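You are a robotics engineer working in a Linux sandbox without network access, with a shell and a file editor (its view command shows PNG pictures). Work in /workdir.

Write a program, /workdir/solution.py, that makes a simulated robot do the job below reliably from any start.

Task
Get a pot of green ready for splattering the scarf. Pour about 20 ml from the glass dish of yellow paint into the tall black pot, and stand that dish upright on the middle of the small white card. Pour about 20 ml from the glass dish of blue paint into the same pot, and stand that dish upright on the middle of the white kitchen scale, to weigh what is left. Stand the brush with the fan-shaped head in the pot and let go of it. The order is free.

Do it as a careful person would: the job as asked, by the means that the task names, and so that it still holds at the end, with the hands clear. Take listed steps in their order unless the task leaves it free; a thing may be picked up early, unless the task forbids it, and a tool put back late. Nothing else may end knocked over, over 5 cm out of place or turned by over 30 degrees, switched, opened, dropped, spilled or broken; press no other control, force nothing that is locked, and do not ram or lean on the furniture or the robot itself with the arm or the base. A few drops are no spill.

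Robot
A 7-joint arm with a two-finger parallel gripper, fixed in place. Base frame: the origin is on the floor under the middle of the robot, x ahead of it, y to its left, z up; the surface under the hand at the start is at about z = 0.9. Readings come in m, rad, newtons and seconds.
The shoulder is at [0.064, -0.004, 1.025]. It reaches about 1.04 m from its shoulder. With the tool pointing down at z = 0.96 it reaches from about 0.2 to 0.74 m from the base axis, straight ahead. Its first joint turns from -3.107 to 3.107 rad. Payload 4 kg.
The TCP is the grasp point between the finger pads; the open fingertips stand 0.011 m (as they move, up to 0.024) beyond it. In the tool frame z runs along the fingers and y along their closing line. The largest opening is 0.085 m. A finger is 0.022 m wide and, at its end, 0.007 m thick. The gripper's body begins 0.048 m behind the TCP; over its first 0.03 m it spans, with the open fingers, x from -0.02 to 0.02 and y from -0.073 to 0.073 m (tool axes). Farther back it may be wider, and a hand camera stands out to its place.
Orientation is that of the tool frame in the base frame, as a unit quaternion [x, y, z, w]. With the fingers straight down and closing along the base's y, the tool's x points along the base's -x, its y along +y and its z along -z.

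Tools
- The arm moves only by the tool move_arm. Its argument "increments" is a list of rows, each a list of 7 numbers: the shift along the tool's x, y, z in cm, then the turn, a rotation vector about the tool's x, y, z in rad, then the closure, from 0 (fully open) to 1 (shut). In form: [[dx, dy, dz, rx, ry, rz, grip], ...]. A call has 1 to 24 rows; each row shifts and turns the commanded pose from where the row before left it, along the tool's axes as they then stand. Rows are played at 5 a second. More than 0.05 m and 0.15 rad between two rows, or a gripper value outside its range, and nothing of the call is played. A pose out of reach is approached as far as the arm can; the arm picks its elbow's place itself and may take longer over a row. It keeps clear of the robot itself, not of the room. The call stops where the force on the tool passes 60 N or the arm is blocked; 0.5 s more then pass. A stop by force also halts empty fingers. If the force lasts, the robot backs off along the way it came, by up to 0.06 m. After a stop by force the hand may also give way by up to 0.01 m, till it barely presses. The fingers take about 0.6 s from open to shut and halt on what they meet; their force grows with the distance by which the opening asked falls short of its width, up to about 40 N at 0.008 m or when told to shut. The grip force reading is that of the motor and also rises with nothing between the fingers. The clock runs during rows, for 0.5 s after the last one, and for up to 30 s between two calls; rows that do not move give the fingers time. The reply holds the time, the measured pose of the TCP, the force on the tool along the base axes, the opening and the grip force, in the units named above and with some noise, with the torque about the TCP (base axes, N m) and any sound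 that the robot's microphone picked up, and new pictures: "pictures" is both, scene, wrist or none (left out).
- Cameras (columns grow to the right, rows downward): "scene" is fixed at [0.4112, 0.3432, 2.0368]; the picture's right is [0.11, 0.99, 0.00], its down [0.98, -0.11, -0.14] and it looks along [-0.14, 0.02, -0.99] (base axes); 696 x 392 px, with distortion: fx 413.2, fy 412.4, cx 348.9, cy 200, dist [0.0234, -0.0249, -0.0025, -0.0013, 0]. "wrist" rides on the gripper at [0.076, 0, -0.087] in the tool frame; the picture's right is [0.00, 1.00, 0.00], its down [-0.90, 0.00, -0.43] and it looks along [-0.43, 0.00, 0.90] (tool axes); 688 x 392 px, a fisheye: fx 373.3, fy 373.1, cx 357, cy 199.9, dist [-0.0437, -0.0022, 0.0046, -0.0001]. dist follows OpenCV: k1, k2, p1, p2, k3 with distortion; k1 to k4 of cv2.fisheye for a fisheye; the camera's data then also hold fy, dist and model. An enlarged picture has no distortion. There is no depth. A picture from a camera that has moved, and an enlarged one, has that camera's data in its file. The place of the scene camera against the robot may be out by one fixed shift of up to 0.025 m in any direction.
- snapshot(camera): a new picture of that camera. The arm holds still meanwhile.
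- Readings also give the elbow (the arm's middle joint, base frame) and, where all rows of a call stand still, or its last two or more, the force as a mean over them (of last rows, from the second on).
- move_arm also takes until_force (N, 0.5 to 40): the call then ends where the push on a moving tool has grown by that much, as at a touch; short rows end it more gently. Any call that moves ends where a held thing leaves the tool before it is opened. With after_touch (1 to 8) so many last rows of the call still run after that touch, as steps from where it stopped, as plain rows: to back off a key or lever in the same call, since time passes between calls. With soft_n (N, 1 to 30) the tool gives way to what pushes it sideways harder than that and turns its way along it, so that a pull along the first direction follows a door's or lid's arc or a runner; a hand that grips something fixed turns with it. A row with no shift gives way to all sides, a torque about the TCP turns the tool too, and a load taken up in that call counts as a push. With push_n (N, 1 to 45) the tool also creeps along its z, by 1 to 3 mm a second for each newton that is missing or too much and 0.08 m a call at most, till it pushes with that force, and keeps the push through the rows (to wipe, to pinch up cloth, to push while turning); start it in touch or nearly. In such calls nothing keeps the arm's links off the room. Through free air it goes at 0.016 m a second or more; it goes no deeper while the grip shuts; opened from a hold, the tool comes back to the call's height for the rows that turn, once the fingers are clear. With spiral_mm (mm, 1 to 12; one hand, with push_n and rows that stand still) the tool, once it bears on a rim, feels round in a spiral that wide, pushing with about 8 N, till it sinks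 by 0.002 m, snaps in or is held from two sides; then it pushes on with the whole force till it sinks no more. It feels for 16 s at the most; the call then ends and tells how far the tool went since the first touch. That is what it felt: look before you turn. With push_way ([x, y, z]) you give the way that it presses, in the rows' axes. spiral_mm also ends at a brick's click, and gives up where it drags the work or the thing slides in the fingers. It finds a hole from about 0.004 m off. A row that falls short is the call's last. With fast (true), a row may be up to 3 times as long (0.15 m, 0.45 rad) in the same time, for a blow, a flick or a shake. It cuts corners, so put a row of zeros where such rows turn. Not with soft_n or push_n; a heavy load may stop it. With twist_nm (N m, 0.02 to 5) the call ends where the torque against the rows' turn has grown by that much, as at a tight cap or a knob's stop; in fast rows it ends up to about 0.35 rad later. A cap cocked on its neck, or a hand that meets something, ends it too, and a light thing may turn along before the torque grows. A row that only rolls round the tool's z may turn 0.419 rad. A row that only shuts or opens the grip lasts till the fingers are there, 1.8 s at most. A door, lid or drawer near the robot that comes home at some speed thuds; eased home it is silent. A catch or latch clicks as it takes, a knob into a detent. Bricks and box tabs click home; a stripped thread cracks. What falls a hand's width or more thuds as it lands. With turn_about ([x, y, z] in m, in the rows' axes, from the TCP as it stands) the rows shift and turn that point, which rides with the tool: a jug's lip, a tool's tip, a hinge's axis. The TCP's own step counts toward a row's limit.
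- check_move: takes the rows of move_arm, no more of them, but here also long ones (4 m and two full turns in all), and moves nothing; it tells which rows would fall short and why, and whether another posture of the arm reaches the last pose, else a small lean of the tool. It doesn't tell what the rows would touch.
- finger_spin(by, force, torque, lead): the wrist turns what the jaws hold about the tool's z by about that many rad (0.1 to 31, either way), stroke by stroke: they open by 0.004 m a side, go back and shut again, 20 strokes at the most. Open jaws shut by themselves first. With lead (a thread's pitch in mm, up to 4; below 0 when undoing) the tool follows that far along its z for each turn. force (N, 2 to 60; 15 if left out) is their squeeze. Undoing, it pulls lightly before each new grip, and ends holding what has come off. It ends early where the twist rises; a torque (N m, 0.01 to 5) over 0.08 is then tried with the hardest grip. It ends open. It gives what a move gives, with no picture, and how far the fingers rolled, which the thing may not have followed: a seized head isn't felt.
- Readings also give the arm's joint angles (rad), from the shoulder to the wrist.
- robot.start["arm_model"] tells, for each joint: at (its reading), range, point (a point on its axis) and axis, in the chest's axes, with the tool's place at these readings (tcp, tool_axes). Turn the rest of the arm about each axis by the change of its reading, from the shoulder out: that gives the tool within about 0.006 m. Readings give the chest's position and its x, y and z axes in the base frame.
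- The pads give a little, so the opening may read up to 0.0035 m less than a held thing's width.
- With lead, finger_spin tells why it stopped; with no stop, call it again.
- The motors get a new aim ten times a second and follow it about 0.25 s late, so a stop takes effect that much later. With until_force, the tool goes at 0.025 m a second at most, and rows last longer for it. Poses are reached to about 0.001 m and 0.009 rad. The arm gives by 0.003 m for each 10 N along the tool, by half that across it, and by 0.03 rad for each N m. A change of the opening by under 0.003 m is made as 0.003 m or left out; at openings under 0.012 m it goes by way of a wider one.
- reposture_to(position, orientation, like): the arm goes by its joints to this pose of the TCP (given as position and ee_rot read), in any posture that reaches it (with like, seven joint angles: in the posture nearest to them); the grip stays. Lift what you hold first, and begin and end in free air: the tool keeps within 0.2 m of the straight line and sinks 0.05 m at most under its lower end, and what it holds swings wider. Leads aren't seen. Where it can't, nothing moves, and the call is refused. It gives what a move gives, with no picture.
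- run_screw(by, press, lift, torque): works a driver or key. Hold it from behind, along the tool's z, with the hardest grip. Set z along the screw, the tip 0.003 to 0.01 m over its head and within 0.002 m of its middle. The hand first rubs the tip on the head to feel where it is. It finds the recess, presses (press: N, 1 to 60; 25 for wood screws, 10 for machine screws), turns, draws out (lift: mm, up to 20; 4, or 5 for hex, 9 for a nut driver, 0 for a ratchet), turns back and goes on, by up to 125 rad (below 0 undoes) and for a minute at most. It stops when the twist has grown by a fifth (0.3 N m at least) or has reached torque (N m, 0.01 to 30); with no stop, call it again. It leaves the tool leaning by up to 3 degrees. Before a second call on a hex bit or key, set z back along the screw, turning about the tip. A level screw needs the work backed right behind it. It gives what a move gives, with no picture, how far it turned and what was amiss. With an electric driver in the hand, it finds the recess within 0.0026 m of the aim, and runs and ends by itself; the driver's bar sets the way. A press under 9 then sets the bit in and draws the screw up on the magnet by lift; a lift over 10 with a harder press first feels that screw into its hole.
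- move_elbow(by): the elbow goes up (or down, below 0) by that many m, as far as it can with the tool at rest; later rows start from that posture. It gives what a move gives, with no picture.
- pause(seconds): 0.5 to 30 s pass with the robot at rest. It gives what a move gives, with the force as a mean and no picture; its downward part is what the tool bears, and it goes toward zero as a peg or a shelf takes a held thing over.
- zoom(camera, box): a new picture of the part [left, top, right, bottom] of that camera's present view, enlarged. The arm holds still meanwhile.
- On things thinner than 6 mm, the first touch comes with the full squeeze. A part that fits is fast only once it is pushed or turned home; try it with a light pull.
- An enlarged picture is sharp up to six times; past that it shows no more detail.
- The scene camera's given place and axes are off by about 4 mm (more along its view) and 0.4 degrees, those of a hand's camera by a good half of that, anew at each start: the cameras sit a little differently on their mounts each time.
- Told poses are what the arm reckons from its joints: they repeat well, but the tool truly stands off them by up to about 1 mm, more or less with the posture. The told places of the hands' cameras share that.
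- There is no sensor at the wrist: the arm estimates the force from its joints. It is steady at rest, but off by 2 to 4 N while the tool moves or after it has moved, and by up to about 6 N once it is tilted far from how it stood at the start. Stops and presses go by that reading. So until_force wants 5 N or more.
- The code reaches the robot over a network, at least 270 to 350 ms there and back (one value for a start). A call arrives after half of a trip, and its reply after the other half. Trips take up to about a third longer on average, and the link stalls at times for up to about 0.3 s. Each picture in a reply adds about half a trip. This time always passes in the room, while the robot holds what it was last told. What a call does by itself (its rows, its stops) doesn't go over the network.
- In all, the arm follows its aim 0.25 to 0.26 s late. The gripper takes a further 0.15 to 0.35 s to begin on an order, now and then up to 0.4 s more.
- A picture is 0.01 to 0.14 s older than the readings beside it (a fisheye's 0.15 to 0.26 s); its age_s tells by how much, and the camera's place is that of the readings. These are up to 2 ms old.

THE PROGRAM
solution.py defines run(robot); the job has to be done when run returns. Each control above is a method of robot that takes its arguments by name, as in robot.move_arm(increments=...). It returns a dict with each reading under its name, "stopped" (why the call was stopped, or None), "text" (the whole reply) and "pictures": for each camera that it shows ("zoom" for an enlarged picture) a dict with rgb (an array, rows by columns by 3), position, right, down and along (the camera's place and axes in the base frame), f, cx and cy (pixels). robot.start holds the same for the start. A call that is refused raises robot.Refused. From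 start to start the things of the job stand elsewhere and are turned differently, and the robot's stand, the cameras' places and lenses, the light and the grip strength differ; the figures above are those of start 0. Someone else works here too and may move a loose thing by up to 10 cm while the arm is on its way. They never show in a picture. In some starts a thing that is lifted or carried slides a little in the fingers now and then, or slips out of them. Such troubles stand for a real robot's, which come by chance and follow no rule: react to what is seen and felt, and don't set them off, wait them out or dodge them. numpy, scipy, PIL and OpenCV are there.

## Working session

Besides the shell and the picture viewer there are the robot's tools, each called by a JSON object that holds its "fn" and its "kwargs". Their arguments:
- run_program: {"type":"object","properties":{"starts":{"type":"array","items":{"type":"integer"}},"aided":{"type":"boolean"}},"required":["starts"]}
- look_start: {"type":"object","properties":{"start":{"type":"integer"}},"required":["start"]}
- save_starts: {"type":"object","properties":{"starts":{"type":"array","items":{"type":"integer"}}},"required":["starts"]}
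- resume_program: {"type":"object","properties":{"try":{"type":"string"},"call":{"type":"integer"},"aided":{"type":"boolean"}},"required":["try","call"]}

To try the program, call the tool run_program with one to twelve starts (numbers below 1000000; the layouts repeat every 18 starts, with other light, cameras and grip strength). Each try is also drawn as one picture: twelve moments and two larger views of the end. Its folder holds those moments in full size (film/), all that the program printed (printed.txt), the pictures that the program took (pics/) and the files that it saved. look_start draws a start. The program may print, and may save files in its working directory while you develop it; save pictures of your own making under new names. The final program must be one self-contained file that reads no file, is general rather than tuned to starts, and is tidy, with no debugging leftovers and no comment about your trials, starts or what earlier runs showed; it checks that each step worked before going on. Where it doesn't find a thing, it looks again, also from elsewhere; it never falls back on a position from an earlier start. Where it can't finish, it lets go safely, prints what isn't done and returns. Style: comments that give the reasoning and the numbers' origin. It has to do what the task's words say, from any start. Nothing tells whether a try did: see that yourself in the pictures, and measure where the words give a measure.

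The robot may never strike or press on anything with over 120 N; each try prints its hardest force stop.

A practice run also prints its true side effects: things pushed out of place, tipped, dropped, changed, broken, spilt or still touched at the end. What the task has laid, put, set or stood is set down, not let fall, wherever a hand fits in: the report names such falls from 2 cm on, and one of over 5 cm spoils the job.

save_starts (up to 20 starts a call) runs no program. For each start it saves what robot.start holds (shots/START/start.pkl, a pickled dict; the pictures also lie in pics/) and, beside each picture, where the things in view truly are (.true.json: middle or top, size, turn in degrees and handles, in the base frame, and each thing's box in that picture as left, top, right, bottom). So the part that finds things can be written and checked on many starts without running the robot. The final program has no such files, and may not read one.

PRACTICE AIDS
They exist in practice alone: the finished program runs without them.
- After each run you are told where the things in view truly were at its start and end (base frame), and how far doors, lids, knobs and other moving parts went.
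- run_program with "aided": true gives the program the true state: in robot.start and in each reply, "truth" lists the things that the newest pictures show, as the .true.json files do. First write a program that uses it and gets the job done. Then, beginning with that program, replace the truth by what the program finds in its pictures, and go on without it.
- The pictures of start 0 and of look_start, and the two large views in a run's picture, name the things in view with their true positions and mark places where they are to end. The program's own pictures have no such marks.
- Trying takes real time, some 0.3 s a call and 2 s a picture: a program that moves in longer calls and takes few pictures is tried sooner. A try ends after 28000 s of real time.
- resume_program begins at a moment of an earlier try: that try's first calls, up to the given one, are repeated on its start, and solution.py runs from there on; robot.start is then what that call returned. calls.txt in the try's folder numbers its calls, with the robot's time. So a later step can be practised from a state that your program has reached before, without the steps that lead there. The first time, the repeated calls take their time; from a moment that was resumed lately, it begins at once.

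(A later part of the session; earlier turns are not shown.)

{"fn": "run_program", "kwargs": {"starts": [524,525,526,527,528,529,530,531,532,533,534,535]}}

```text
start 524: the program ran to its end; ended at 270 s after 126 calls; force stops 0; side effects: none; picture: runs/050_start524/film.png
truly, at the start (base frame, m): yellow paint dish middle [0.472, 0.321, 0.918], turned -87.0 degrees; brush pot middle [0.365, 0.386, 0.962], turned 132.0 degrees; blank gift card middle [0.487, 0.067, 0.9], turned -63.0 degrees; blue paint dish middle [0.3, 0.503, 0.918], turned 158.0 degrees; kitchen scale pan top [0.126, 0.578, 0.918], turned -45.0 degrees; fan brush middle [0.299, 0.274, 0.904], turned -65.0 degrees
truly, at the end (base frame, m): yellow paint dish middle [0.489, 0.067, 0.919], turned -166.0 degrees; brush pot middle [0.365, 0.386, 0.962], turned 132.0 degrees; blank gift card middle [0.487, 0.067, 0.9], turned -63.0 degrees; blue paint dish middle [0.129, 0.58, 0.936], turned -134.0 degrees; kitchen scale pan top [0.126, 0.578, 0.918], turned -45.0 degrees; fan brush middle [0.36, 0.403, 0.994], turned -68.0 degrees; kitchen scale tare button middle [0.091, 0.466, 0.919], slid to -0.0 (shut 0.0, open 0.002); kitchen scale middle [0.113, 0.566, 0.909], turned -45.0 degrees
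truly, parts that move: kitchen scale tare button slides from 0 (shut) to 2 (open) mm: -0 at the start, -0 to -0 on the way, -0 at the end
By its level, about 21 ml of the yellow is poured; the dish stands 1 mm from the middle of the card.
By its level, about 20 ml of the blue is poured; the dish stands 3 mm from the middle of the scale.
The brush stands in the pot.

start 525: the program ran to its end; ended at 265 s after 125 calls; force stops 0; side effects: none; picture: runs/050_start525/film.png
truly, at the start (base frame, m): yellow paint dish middle [0.468, 0.296, 0.918], turned 55.0 degrees; brush pot middle [0.382, 0.413, 0.962], turned -163.0 degrees; blank gift card middle [0.588, 0.062, 0.9], turned -173.0 degrees; blue paint dish middle [0.237, 0.532, 0.918], turned 152.0 degrees; kitchen scale pan top [0.091, 0.614, 0.918], turned -45.0 degrees; fan brush middle [0.371, 0.23, 0.904], turned 138.0 degrees; kitchen scale tare button middle [0.056, 0.501, 0.919], slid to -0.0 (shut 0.0, open 0.002); kitchen scale middle [0.078, 0.601, 0.909], turned -45.0 degrees
truly, at the end (base frame, m): yellow paint dish middle [0.589, 0.064, 0.919], turned 25.0 degrees; brush pot middle [0.382, 0.413, 0.962], turned -163.0 degrees; blank gift card middle [0.588, 0.062, 0.9], turned -173.0 degrees; blue paint dish middle [0.092, 0.614, 0.936], turned 147.0 degrees; kitchen scale pan top [0.091, 0.614, 0.918], turned -45.0 degrees; fan brush middle [0.375, 0.429, 0.994], turned -68.0 degrees; kitchen scale tare button middle [0.056, 0.501, 0.919], slid to -0.0 (shut 0.0, open 0.002); kitchen scale middle [0.078, 0.601, 0.909], turned -45.0 degrees
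truly, parts that move: kitchen scale tare button slides from 0 (shut) to 2 (open) mm: -0 at the start, -0 to -0 on the way, -0 at the end
By its level, about 21 ml of the yellow is poured; the dish stands 1 mm from the middle of the card.
By its level, about 18 ml of the blue is poured; the dish stands 2 mm from the middle of the scale.
The brush stands in the pot.

start 526: the program ran to its end; ended at 273 s after 125 calls; force stops 0; side effects: none; picture: runs/050_start526/film.png
truly, at the start (base frame, m): yellow paint dish middle [0.576, -0.085, 0.918], turned 83.0 degrees; brush pot middle [0.57, 0.035, 0.962], turned -22.0 degrees; blank gift card middle [0.503, -0.264, 0.9], turned 139.0 degrees; blue paint dish middle [0.583, 0.182, 0.918], turned 175.0 degrees; kitchen scale pan top [0.498, 0.37, 0.918], turned -90.0 degrees; fan brush middle [0.405, 0.047, 0.904], turned 100.0 degrees; kitchen scale tare button middle [0.394, 0.315, 0.919], slid to -0.0 (shut 0.0, open 0.002); kitchen scale middle [0.48, 0.37, 0.909], turned -90.0 degrees
truly, at the end (base frame, m): yellow paint dish middle [0.506, -0.266, 0.919], turned 14.0 degrees; brush pot middle [0.57, 0.035, 0.962], turned -22.0 degrees; blank gift card middle [0.503, -0.264, 0.9], turned 139.0 degrees; blue paint dish middle [0.5, 0.371, 0.936], turned -163.0 degrees; kitchen scale pan top [0.498, 0.37, 0.918], turned -90.0 degrees; fan brush middle [0.581, 0.051, 0.995], turned -115.0 degrees; kitchen scale tare button middle [0.394, 0.315, 0.919], slid to -0.0 (shut 0.0, open 0.002); kitchen scale middle [0.48, 0.37, 0.909], turned -90.0 degrees
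truly, parts that move: kitchen scale tare button slides from 0 (shut) to 2 (open) mm: -0 at the start, -0 to -0 on the way, -0 at the end
By its level, about 20 ml of the yellow is poured; the dish stands 3 mm from the middle of the card.
By its level, about 14 ml of the blue is poured; the dish stands 2 mm from the middle of the scale.
The brush stands in the pot.

start 527: the program ran to its end; ended at 409 s after 190 calls; force stops 0; side effects: none; picture: runs/050_start527/film.png
truly, at the start (base frame, m): yellow paint dish middle [0.536, 0.219, 0.918], turned 144.0 degrees; brush pot middle [0.394, 0.34, 0.962], turned 89.0 degrees; blank gift card middle [0.56, -0.013, 0.9], turned 178.0 degrees; blue paint dish middle [0.258, 0.425, 0.918], turned 82.0 degrees; kitchen scale pan top [0.126, 0.508, 0.918], turned -45.0 degrees; fan brush middle [0.39, 0.15, 0.904], turned -28.0 degrees; kitchen scale tare button middle [0.091, 0.395, 0.919], slid to -0.0 (shut 0.0, open 0.002)
truly, at the end (base frame, m): yellow paint dish middle [0.561, -0.009, 0.919], turned 105.0 degrees; brush pot middle [0.394, 0.34, 0.962], turned 89.0 degrees; blank gift card middle [0.56, -0.013, 0.9], turned 178.0 degrees; blue paint dish middle [0.125, 0.509, 0.936], turned 104.0 degrees; kitchen scale pan top [0.126, 0.508, 0.918], turned -45.0 degrees; fan brush middle [0.389, 0.359, 0.995], turned -74.0 degrees; kitchen scale tare button middle [0.091, 0.395, 0.919], slid to -0.0 (shut 0.0, open 0.002); kitchen scale middle [0.113, 0.495, 0.909], turned -45.0 degrees
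truly, parts that move: kitchen scale tare button slides from 0 (shut) to 2 (open) mm: -0 at the start, -0 to -0 on the way, -0 at the end
Trouble: the yellow dish had slid in the fingers.
By its level, about 23 ml of the yellow is poured; the dish stands 4 mm from the middle of the card.
By its level, about 14 ml of the blue is poured; the dish stands 1 mm from the middle of the scale.
Trouble: brush seems to have been moved.
The brush stands in the pot.

start 528: the program ran to its end; ended at 309 s after 144 calls; force stops 0; side effects: none; picture: runs/050_start528/film.png
truly, at the start (base frame, m): yellow paint dish middle [0.451, -0.135, 0.918], turned -173.0 degrees; brush pot middle [0.449, 0.061, 0.962], turned 100.0 degrees; blank gift card middle [0.483, -0.428, 0.9], turned 72.0 degrees; blue paint dish middle [0.485, 0.212, 0.918], turned -44.0 degrees; kitchen scale pan top [0.448, 0.37, 0.918], turned -90.0 degrees; fan brush middle [0.336, -0.076, 0.904], turned 94.0 degrees
truly, at the end (base frame, m): yellow paint dish middle [0.485, -0.427, 0.919], turned 161.0 degrees; brush pot middle [0.449, 0.061, 0.962], turned 100.0 degrees; blank gift card middle [0.483, -0.428, 0.9], turned 72.0 degrees; blue paint dish middle [0.447, 0.371, 0.936], turned -46.0 degrees; kitchen scale pan top [0.448, 0.37, 0.918], turned -90.0 degrees; fan brush middle [0.454, 0.079, 0.995], turned -113.0 degrees; kitchen scale tare button middle [0.344, 0.315, 0.919], slid to -0.0 (shut 0.0, open 0.002); kitchen scale middle [0.43, 0.37, 0.909], turned -90.0 degrees
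truly, parts that move: kitchen scale tare button slides from 0 (shut) to 2 (open) mm: -0 at the start, -0 to -0 on the way, -0 at the end
By its level, about 24 ml of the yellow is poured; the dish stands 3 mm from the middle of the card.
By its level, about 18 ml of the blue is poured; the dish stands 3 mm from the middle of the scale.
Trouble: brush seems to have been moved.
The brush stands in the pot.

start 529: the program ran to its end; ended at 414 s after 234 calls; force stops 0; side effects: none; picture: runs/050_start529/film.png
truly, at the start (base frame, m): yellow paint dish middle [0.536, 0.249, 0.918], turned 124.0 degrees; brush pot middle [0.375, 0.34, 0.962], turned -165.0 degrees; blank gift card middle [0.635, -0.062, 0.9], turned 68.0 degrees; blue paint dish middle [0.302, 0.452, 0.918], turned -123.0 degrees; kitchen scale pan top [0.161, 0.543, 0.918], turned -45.0 degrees; fan brush middle [0.277, 0.254, 0.904], turned -38.0 degrees
truly, at the end (base frame, m): yellow paint dish middle [0.636, -0.059, 0.919], turned 94.0 degrees; brush pot middle [0.372, 0.344, 0.962], turned -165.0 degrees; blank gift card middle [0.635, -0.062, 0.9], turned 68.0 degrees; blue paint dish middle [0.159, 0.541, 0.936], turned -46.0 degrees; kitchen scale pan top [0.161, 0.543, 0.918], turned -45.0 degrees; fan brush middle [0.364, 0.286, 0.904], turned -17.0 degrees; kitchen scale tare button middle [0.126, 0.431, 0.919], slid to -0.0 (shut 0.0, open 0.002); kitchen scale middle [0.148, 0.53, 0.909], turned -45.0 degrees
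truly, parts that move: kitchen scale tare button slides from 0 (shut) to 2 (open) mm: -0 at the start, -0 to -0 on the way, -0 at the end
By its level, about 21 ml of the yellow is poured; the dish stands 3 mm from the middle of the card.
By its level, about 17 ml of the blue is poured; the dish stands 2 mm from the middle of the scale.
Trouble: the held brush seems to have been moved.
Trouble: the arm does not get to its pose.
Trouble: the arm does not get to its pose.
Trouble: the brush has slipped out of the fingers.
Trouble: there is no room for the hand.
Trouble: there is no room for the hand.
Trouble: there is no room for the hand.
Trouble: there is no room for the hand.
Trouble: there is no room for the hand.
Trouble: there is no room for the hand.
Trouble: there is no room for the hand.
Trouble: there is no room for the hand.
Trouble: there is no room for the hand.
Trouble: there is no room for the hand.
Trouble: there is no room for the hand.
Not done: standing the brush in the pot.

start 530: the program ran to its end; ended at 280 s after 127 calls; force stops 0; side effects: none; picture: runs/050_start530/film.png
truly, at the start (base frame, m): yellow paint dish middle [0.489, 0.338, 0.918], turned 137.0 degrees; brush pot middle [0.339, 0.432, 0.962], turned 122.0 degrees; blank gift card middle [0.645, -0.04, 0.9], turned -95.0 degrees; blue paint dish middle [0.25, 0.488, 0.918], turned -132.0 degrees; kitchen scale pan top [0.126, 0.578, 0.918], turned -45.0 degrees; fan brush middle [0.443, 0.158, 0.904], turned 118.0 degrees; kitchen scale tare button middle [0.091, 0.466, 0.919], slid to -0.0 (shut 0.0, open 0.002); kitchen scale middle [0.113, 0.566, 0.909], turned -45.0 degrees
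truly, at the end (base frame, m): yellow paint dish middle [0.643, -0.04, 0.919], turned 95.0 degrees; brush pot middle [0.339, 0.432, 0.962], turned 122.0 degrees; blank gift card middle [0.645, -0.04, 0.9], turned -96.0 degrees; blue paint dish middle [0.127, 0.576, 0.936], turned -68.0 degrees; kitchen scale pan top [0.126, 0.578, 0.918], turned -45.0 degrees; fan brush middle [0.33, 0.446, 0.993], turned -63.0 degrees; kitchen scale tare button middle [0.091, 0.466, 0.919], slid to -0.0 (shut 0.0, open 0.002); kitchen scale middle [0.113, 0.566, 0.909], turned -45.0 degrees
truly, parts that move: kitchen scale tare button slides from 0 (shut) to 2 (open) mm: -0 at the start, -0 to -0 on the way, -0 at the end
By its level, about 20 ml of the yellow is poured; the dish stands 3 mm from the middle of the card.
By its level, about 15 ml of the blue is poured; the dish stands 2 mm from the middle of the scale.
The brush stands in the pot.

start 531: the program ran to its end; ended at 271 s after 126 calls; force stops 0; side effects: none; picture: runs/050_start531/film.png
truly, at the start (base frame, m): yellow paint dish middle [0.546, 0.292, 0.918], turned 36.0 degrees; brush pot middle [0.435, 0.398, 0.962], turned 130.0 degrees; blank gift card middle [0.655, 0.106, 0.9], turned 63.0 degrees; blue paint dish middle [0.29, 0.467, 0.918], turned -129.0 degrees; kitchen scale pan top [0.161, 0.543, 0.918], turned -45.0 degrees; fan brush middle [0.282, 0.253, 0.904], turned 131.0 degrees
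truly, at the end (base frame, m): yellow paint dish middle [0.656, 0.11, 0.919], turned 15.0 degrees; brush pot middle [0.435, 0.398, 0.962], turned 130.0 degrees; blank gift card middle [0.655, 0.106, 0.9], turned 63.0 degrees; blue paint dish middle [0.159, 0.544, 0.936], turned -163.0 degrees; kitchen scale pan top [0.161, 0.543, 0.918], turned -45.0 degrees; fan brush middle [0.43, 0.417, 0.995], turned -73.0 degrees; kitchen scale tare button middle [0.126, 0.431, 0.919], slid to -0.0 (shut 0.0, open 0.002); kitchen scale middle [0.148, 0.53, 0.909], turned -45.0 degrees
truly, parts that move: kitchen scale tare button slides from 0 (shut) to 2 (open) mm: -0 at the start, -0 to -0 on the way, -0 at the end
By its level, about 19 ml of the yellow is poured; the dish stands 6 mm from the middle of the card.
By its level, about 14 ml of the blue is poured; the dish stands 2 mm from the middle of the scale.
The brush stands in the pot.

start 532: the program ran to its end; ended at 342 s after 160 calls; force stops 0; side effects: none; picture: runs/050_start532/film.png
truly, at the start (base frame, m): yellow paint dish middle [0.472, 0.249, 0.918], turned -154.0 degrees; brush pot middle [0.36, 0.338, 0.962], turned 142.0 degrees; blank gift card middle [0.501, 0.103, 0.9], turned -151.0 degrees; blue paint dish middle [0.206, 0.429, 0.918], turned -121.0 degrees; kitchen scale pan top [0.09, 0.543, 0.918], turned -45.0 degrees; fan brush middle [0.313, 0.227, 0.904], turned -36.0 degrees; kitchen scale tare button middle [0.056, 0.431, 0.919], slid to -0.0 (shut 0.0, open 0.002); kitchen scale middle [0.078, 0.53, 0.909], turned -45.0 degrees
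truly, at the end (base frame, m): yellow paint dish middle [0.501, 0.105, 0.919], turned -152.0 degrees; brush pot middle [0.36, 0.338, 0.962], turned 142.0 degrees; blank gift card middle [0.501, 0.103, 0.9], turned -151.0 degrees; blue paint dish middle [0.089, 0.543, 0.936], turned -110.0 degrees; kitchen scale pan top [0.09, 0.543, 0.918], turned -45.0 degrees; fan brush middle [0.354, 0.357, 0.996], turned -68.0 degrees; kitchen scale tare button middle [0.056, 0.431, 0.919], slid to -0.0 (shut 0.0, open 0.002); kitchen scale middle [0.078, 0.53, 0.909], turned -45.0 degrees
truly, parts that move: kitchen scale tare button slides from 0 (shut) to 2 (open) mm: -0 at the start, -0 to -0 on the way, -0 at the end
By its level, about 22 ml of the yellow is poured; the dish stands 2 mm from the middle of the card.
Trouble: the dish has slipped out of the fingers.
By its level, about 16 ml of the blue is poured; the dish stands 2 mm from the middle of the scale.
Trouble: the brush has slipped out of the fingers.
The brush stands in the pot.

start 533: the program ran to its end; ended at 264 s after 125 calls; force stops 0; side effects: none; picture: runs/050_start533/film.png
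truly, at the start (base frame, m): yellow paint dish middle [0.532, 0.251, 0.918], turned 141.0 degrees; brush pot middle [0.418, 0.381, 0.962], turned 172.0 degrees; blank gift card middle [0.568, 0.012, 0.9], turned -14.0 degrees; blue paint dish middle [0.276, 0.448, 0.918], turned -66.0 degrees; kitchen scale pan top [0.126, 0.578, 0.918], turned -45.0 degrees; fan brush middle [0.329, 0.22, 0.904], turned 128.0 degrees; kitchen scale tare button middle [0.091, 0.466, 0.919], slid to -0.0 (shut 0.0, open 0.002); kitchen scale middle [0.113, 0.566, 0.909], turned -45.0 degrees
truly, at the end (base frame, m): yellow paint dish middle [0.569, 0.013, 0.919], turned 114.0 degrees; brush pot middle [0.418, 0.381, 0.962], turned 172.0 degrees; blank gift card middle [0.568, 0.012, 0.9], turned -14.0 degrees; blue paint dish middle [0.127, 0.578, 0.936], turned -49.0 degrees; kitchen scale pan top [0.126, 0.578, 0.918], turned -45.0 degrees; fan brush middle [0.416, 0.398, 0.994], turned -73.0 degrees; kitchen scale tare button middle [0.091, 0.466, 0.919], slid to -0.0 (shut 0.0, open 0.002); kitchen scale middle [0.113, 0.566, 0.909], turned -45.0 degrees
truly, parts that move: kitchen scale tare button slides from 0 (shut) to 2 (open) mm: -0 at the start, -0 to -0 on the way, -0 at the end
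By its level, about 18 ml of the yellow is poured; the dish stands 1 mm from the middle of the card.
By its level, about 18 ml of the blue is poured; the dish stands 2 mm from the middle of the scale.
The brush stands in the pot.

start 534: the program ran to its end; ended at 423 s after 192 calls; force stops 0; side effects: none; picture: runs/050_start534/film.png
truly, at the start (base frame, m): yellow paint dish middle [0.621, -0.104, 0.918], turned -4.0 degrees; brush pot middle [0.549, -0.01, 0.962], turned -86.0 degrees; blank gift card middle [0.586, -0.432, 0.9], turned -19.0 degrees; blue paint dish middle [0.56, 0.133, 0.918], turned -174.0 degrees; kitchen scale pan top [0.548, 0.32, 0.918], turned -90.0 degrees; fan brush middle [0.463, -0.154, 0.904], turned 158.0 degrees
truly, at the end (base frame, m): yellow paint dish middle [0.59, -0.433, 0.919], turned -115.0 degrees; brush pot middle [0.549, -0.01, 0.962], turned -86.0 degrees; blank gift card middle [0.586, -0.432, 0.9], turned -19.0 degrees; blue paint dish middle [0.549, 0.322, 0.936], turned -142.0 degrees; kitchen scale pan top [0.548, 0.32, 0.918], turned -90.0 degrees; fan brush middle [0.559, 0.006, 0.995], turned -121.0 degrees; kitchen scale tare button middle [0.444, 0.265, 0.919], slid to -0.0 (shut 0.0, open 0.002); kitchen scale middle [0.53, 0.32, 0.909], turned -90.0 degrees
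truly, parts that move: kitchen scale tare button slides from 0 (shut) to 2 (open) mm: -0 at the start, -0 to -0 on the way, -0 at the end
Trouble: the yellow dish had slid in the fingers.
Trouble: the yellow dish had slid in the fingers.
By its level, about 16 ml of the yellow is poured; the dish stands 3 mm from the middle of the card.
By its level, about 15 ml of the blue is poured; the dish stands 2 mm from the middle of the scale.
The brush stands in the pot.

start 535: the program ran to its end; ended at 310 s after 150 calls; force stops 0; side effects: none; picture: runs/050_start535/film.png
truly, at the start (base frame, m): yellow paint dish middle [0.542, 0.364, 0.918], turned -128.0 degrees; brush pot middle [0.427, 0.44, 0.962], turned -119.0 degrees; blank gift card middle [0.749, 0.091, 0.9], turned 32.0 degrees; blue paint dish middle [0.354, 0.528, 0.918], turned 116.0 degrees; kitchen scale pan top [0.161, 0.614, 0.918], turned -45.0 degrees; fan brush middle [0.364, 0.257, 0.904], turned 167.0 degrees; kitchen scale tare button middle [0.127, 0.501, 0.919], slid to -0.0 (shut 0.0, open 0.002); kitchen scale middle [0.148, 0.601, 0.909], turned -45.0 degrees
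truly, at the end (base frame, m): yellow paint dish middle [0.749, 0.093, 0.919], turned 173.0 degrees; brush pot middle [0.427, 0.44, 0.962], turned -119.0 degrees; blank gift card middle [0.749, 0.091, 0.9], turned 32.0 degrees; blue paint dish middle [0.161, 0.614, 0.936], turned -165.0 degrees; kitchen scale pan top [0.161, 0.614, 0.918], turned -45.0 degrees; fan brush middle [0.42, 0.457, 0.995], turned -68.0 degrees; kitchen scale tare button middle [0.127, 0.501, 0.919], slid to -0.0 (shut 0.0, open 0.002); kitchen scale middle [0.148, 0.601, 0.909], turned -45.0 degrees
truly, parts that move: kitchen scale tare button slides from 0 (shut) to 2 (open) mm: -0 at the start, -0 to -0 on the way, -0 at the end
By its level, about 21 ml of the yellow is poured; the dish stands 4 mm from the middle of the card.
Trouble: the blue dish had slid in the fingers.
By its level, about 19 ml of the blue is poured; the dish stands 3 mm from the middle of the scale.
The brush stands in the pot.
```

```bash
cd /workdir; md5sum solution.py dev/final_v5.py; python3 dev/q6.py 050; ls runs/050_start529; cat runs/050_start529/printed.txt; cat runs/050_start529/calls.txt | cut -c1-220
```

```text
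0c00a92633c8adc9917cd8a689a93e43  solution.py
0c00a92633c8adc9917cd8a689a93e43  dev/final_v5.py
calls.txt
film
film.png
pics
printed.txt
solution.py
By its level, about 21 ml of the yellow is poured; the dish stands 3 mm from the middle of the card.
By its level, about 17 ml of the blue is poured; the dish stands 2 mm from the middle of the scale.
Trouble: the held brush seems to have been moved.
Trouble: the arm does not get to its pose.
Trouble: the arm does not get to its pose.
Trouble: the brush has slipped out of the fingers.
Trouble: there is no room for the hand.
Trouble: there is no room for the hand.
Trouble: there is no room for the hand.
Trouble: there is no room for the hand.
Trouble: there is no room for the hand.
Trouble: there is no room for the hand.
Trouble: there is no room for the hand.
Trouble: there is no room for the hand.
Trouble: there is no room for the hand.
Trouble: there is no room for the hand.
Trouble: there is no room for the hand.
Not done: standing the brush in the pot.
1 12.9 s reposture_to
2 14.3 s move_arm
3 14.6 s snapshot
4 15.2 s check_move
5 17.0 s move_arm
6 19.2 s move_arm
7 19.5 s snapshot
8 21.1 s move_arm
9 24.1 s move_arm
10 24.4 s zoom
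11 26.5 s move_arm
12 31.5 s move_arm
13 31.8 s zoom
14 34.7 s move_arm
15 35.0 s snapshot
16 36.5 s check_move
17 41.3 s move_arm
18 41.6 s zoom
19 42.2 s snapshot
20 43.8 s move_arm
21 47.2 s move_arm
22 50.6 s move_arm
23 56.4 s pause
24 61.6 s move_arm
25 65.4 s pause
26 65.7 s zoom
27 70.0 s move_arm
28 74.0 s move_arm
29 74.3 s snapshot
30 75.4 s zoom
31 75.9 s check_move
32 77.7 s move_arm
33 80.0 s move_arm
34 80.3 s snapshot
35 84.2 s move_arm
36 87.1 s move_arm
37 89.2 s move_arm
38 91.2 s move_arm
39 91.5 s zoom
40 93.8 s move_arm
41 95.6 s move_arm
42 95.9 s snapshot
43 97.0 s snapshot
44 102.0 s move_arm
45 102.3 s snapshot
46 103.5 s check_move
47 106.9 s move_arm
48 109.1 s move_arm
49 109.4 s snapshot
50 111.0 s move_arm
51 114.0 s move_arm
52 114.3 s zoom
53 116.6 s move_arm
54 121.6 s move_arm
55 121.9 s zoom
56 125.1 s move_arm
57 125.4 s snapshot
58 126.8 s check_move
59 131.4 s move_arm
60 131.7 s zoom
61 132.3 s snapshot
62 133.9 s move_arm
63 139.3 s move_arm
64 145.1 s pause
65 149.9 s move_arm
66 153.7 s pause
67 154.0 s zoom
68 157.7 s move_arm
69 158.0 s snapshot
70 158.9 s zoom
71 159.5 s check_move
72 161.5 s move_arm
73 163.5 s move_arm
74 163.8 s snapshot
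75 167.8 s move_arm
76 170.5 s move_arm
77 172.6 s move_arm
78 174.4 s move_arm
79 174.7 s zoom
80 176.9 s move_arm
81 178.9 s move_arm
82 179.2 s snapshot
83 180.2 s snapshot
84 183.4 s move_arm
85 183.7 s snapshot
86 185.2 s check_move
87 189.8 s move_arm
88 190.1 s snapshot
89 192.5 s move_arm
90 194.9 s move_arm
91 195.2 s snapshot
92 198.9 s move_arm
93 200.6 s move_arm
94 202.0 s move_arm
95 204.0 s move_arm
96 204.3 s zoom
97 210.0 s move_arm
98 214.6 s move_arm
99 214.9 s snapshot
100 216.1 s zoom
101 216.7 s check_move
102 220.2 s move_arm
103 223.6 s move_arm
104 227.8 s move_arm
105 229.2 s move_arm
106 229.6 s zoom
107 230.2 s check_move
108 231.6 s move_arm
109 233.0 s move_arm
110 236.6 s move_arm
111 240.0 s move_arm
112 243.4 s move_arm
113 243.7 s snapshot
114 244.8 s zoom
115 245.4 s check_move
116 245.8 s check_move
117 249.2 s move_arm
118 252.4 s move_arm
119 253.6 s move_arm
120 255.7 s move_arm
121 256.0 s check_move
122 257.4 s move_arm
123 261.6 s move_arm
124 265.0 s move_arm
125 265.3 s snapshot
126 266.4 s zoom
127 267.0 s check_move
128 267.3 s check_move
129 270.7 s move_arm
130 274.2 s move_arm
131 275.4 s move_arm
132 276.6 s move_arm
133 276.9 s check_move
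134 278.5 s move_arm
135 281.9 s move_arm
136 285.3 s move_arm
137 285.6 s snapshot
138 286.8 s zoom
139 287.5 s check_move
140 287.8 s check_move
141 288.1 s check_move
142 293.1 s move_arm
143 297.3 s move_arm
144 298.7 s move_arm
145 299.0 s zoom
146 302.0 s move_arm
147 302.3 s zoom
148 306.2 s move_arm
149 308.3 s move_arm
150 308.6 s check_move
151 310.0 s move_arm
152 312.2 s move_arm
153 313.8 s move_arm
154 317.0 s move_arm
155 321.9 s move_arm
156 324.4 s reposture_to
157 324.7 s snapshot
158 326.0 s snapshot
159 328.2 s move_arm
160 328.5 s snapshot
161 331.3 s move_arm
162 331.6 s snapshot
163 333.2 s check_move
164 334.7 s move_arm
165 336.2 s move_arm
166 336.5 s snapshot
167 337.7 s snapshot
168 339.3 s move_arm
169 339.6 s snapshot
170 341.2 s check_move
171 342.6 s move_arm
172 344.2 s move_arm
173 344.5 s snapshot
174 345.6 s snapshot
175 347.3 s move_arm
176 347.6 s snapshot
177 349.2 s check_move
178 350.6 s move_arm
179 352.0 s move_arm
180 352.3 s snapshot
181 353.4 s snapshot
182 355.0 s move_arm
183 355.3 s snapshot
184 356.9 s check_move
185 358.3 s move_arm
186 359.8 s move_arm
187 360.1 s snapshot
188 361.1 s snapshot
189 362.7 s move_arm
190 363.0 s snapshot
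191 364.6 s check_move
192 366.0 s move_arm
193 367.4 s move_arm
194 367.7 s snapshot
195 368.9 s snapshot
196 370.5 s move_arm
197 370.8 s snapshot
198 372.4 s check_move
199 373.8 s move_arm
200 375.4 s move_arm
201 375.7 s snapshot
202 376.9 s snapshot
203 378.5 s move_arm
204 378.8 s snapshot
205 380.4 s check_move
206 381.8 s move_arm
207 383.4 s move_arm
208 383.7 s snapshot
209 384.9 s snapshot
210 386.6 s move_arm
211 386.9 s snapshot
212 388.5 s check_move
213 389.9 s move_arm
214 391.5 s move_arm
215 391.8 s snapshot
216 392.8 s snapshot
217 394.4 s move_arm
218 394.7 s snapshot
219 396.3 s check_move
220 397.7 s move_arm
221 399.3 s move_arm
222 399.6 s snapshot
223 400.8 s snapshot
224 402.4 s move_arm
225 402.6 s snapshot
226 404.3 s check_move
227 405.7 s move_arm
228 407.3 s move_arm
229 407.6 s snapshot
230 408.8 s snapshot
231 410.4 s move_arm
232 410.7 s snapshot
233 412.2 s check_move
234 413.6 s move_arm
```

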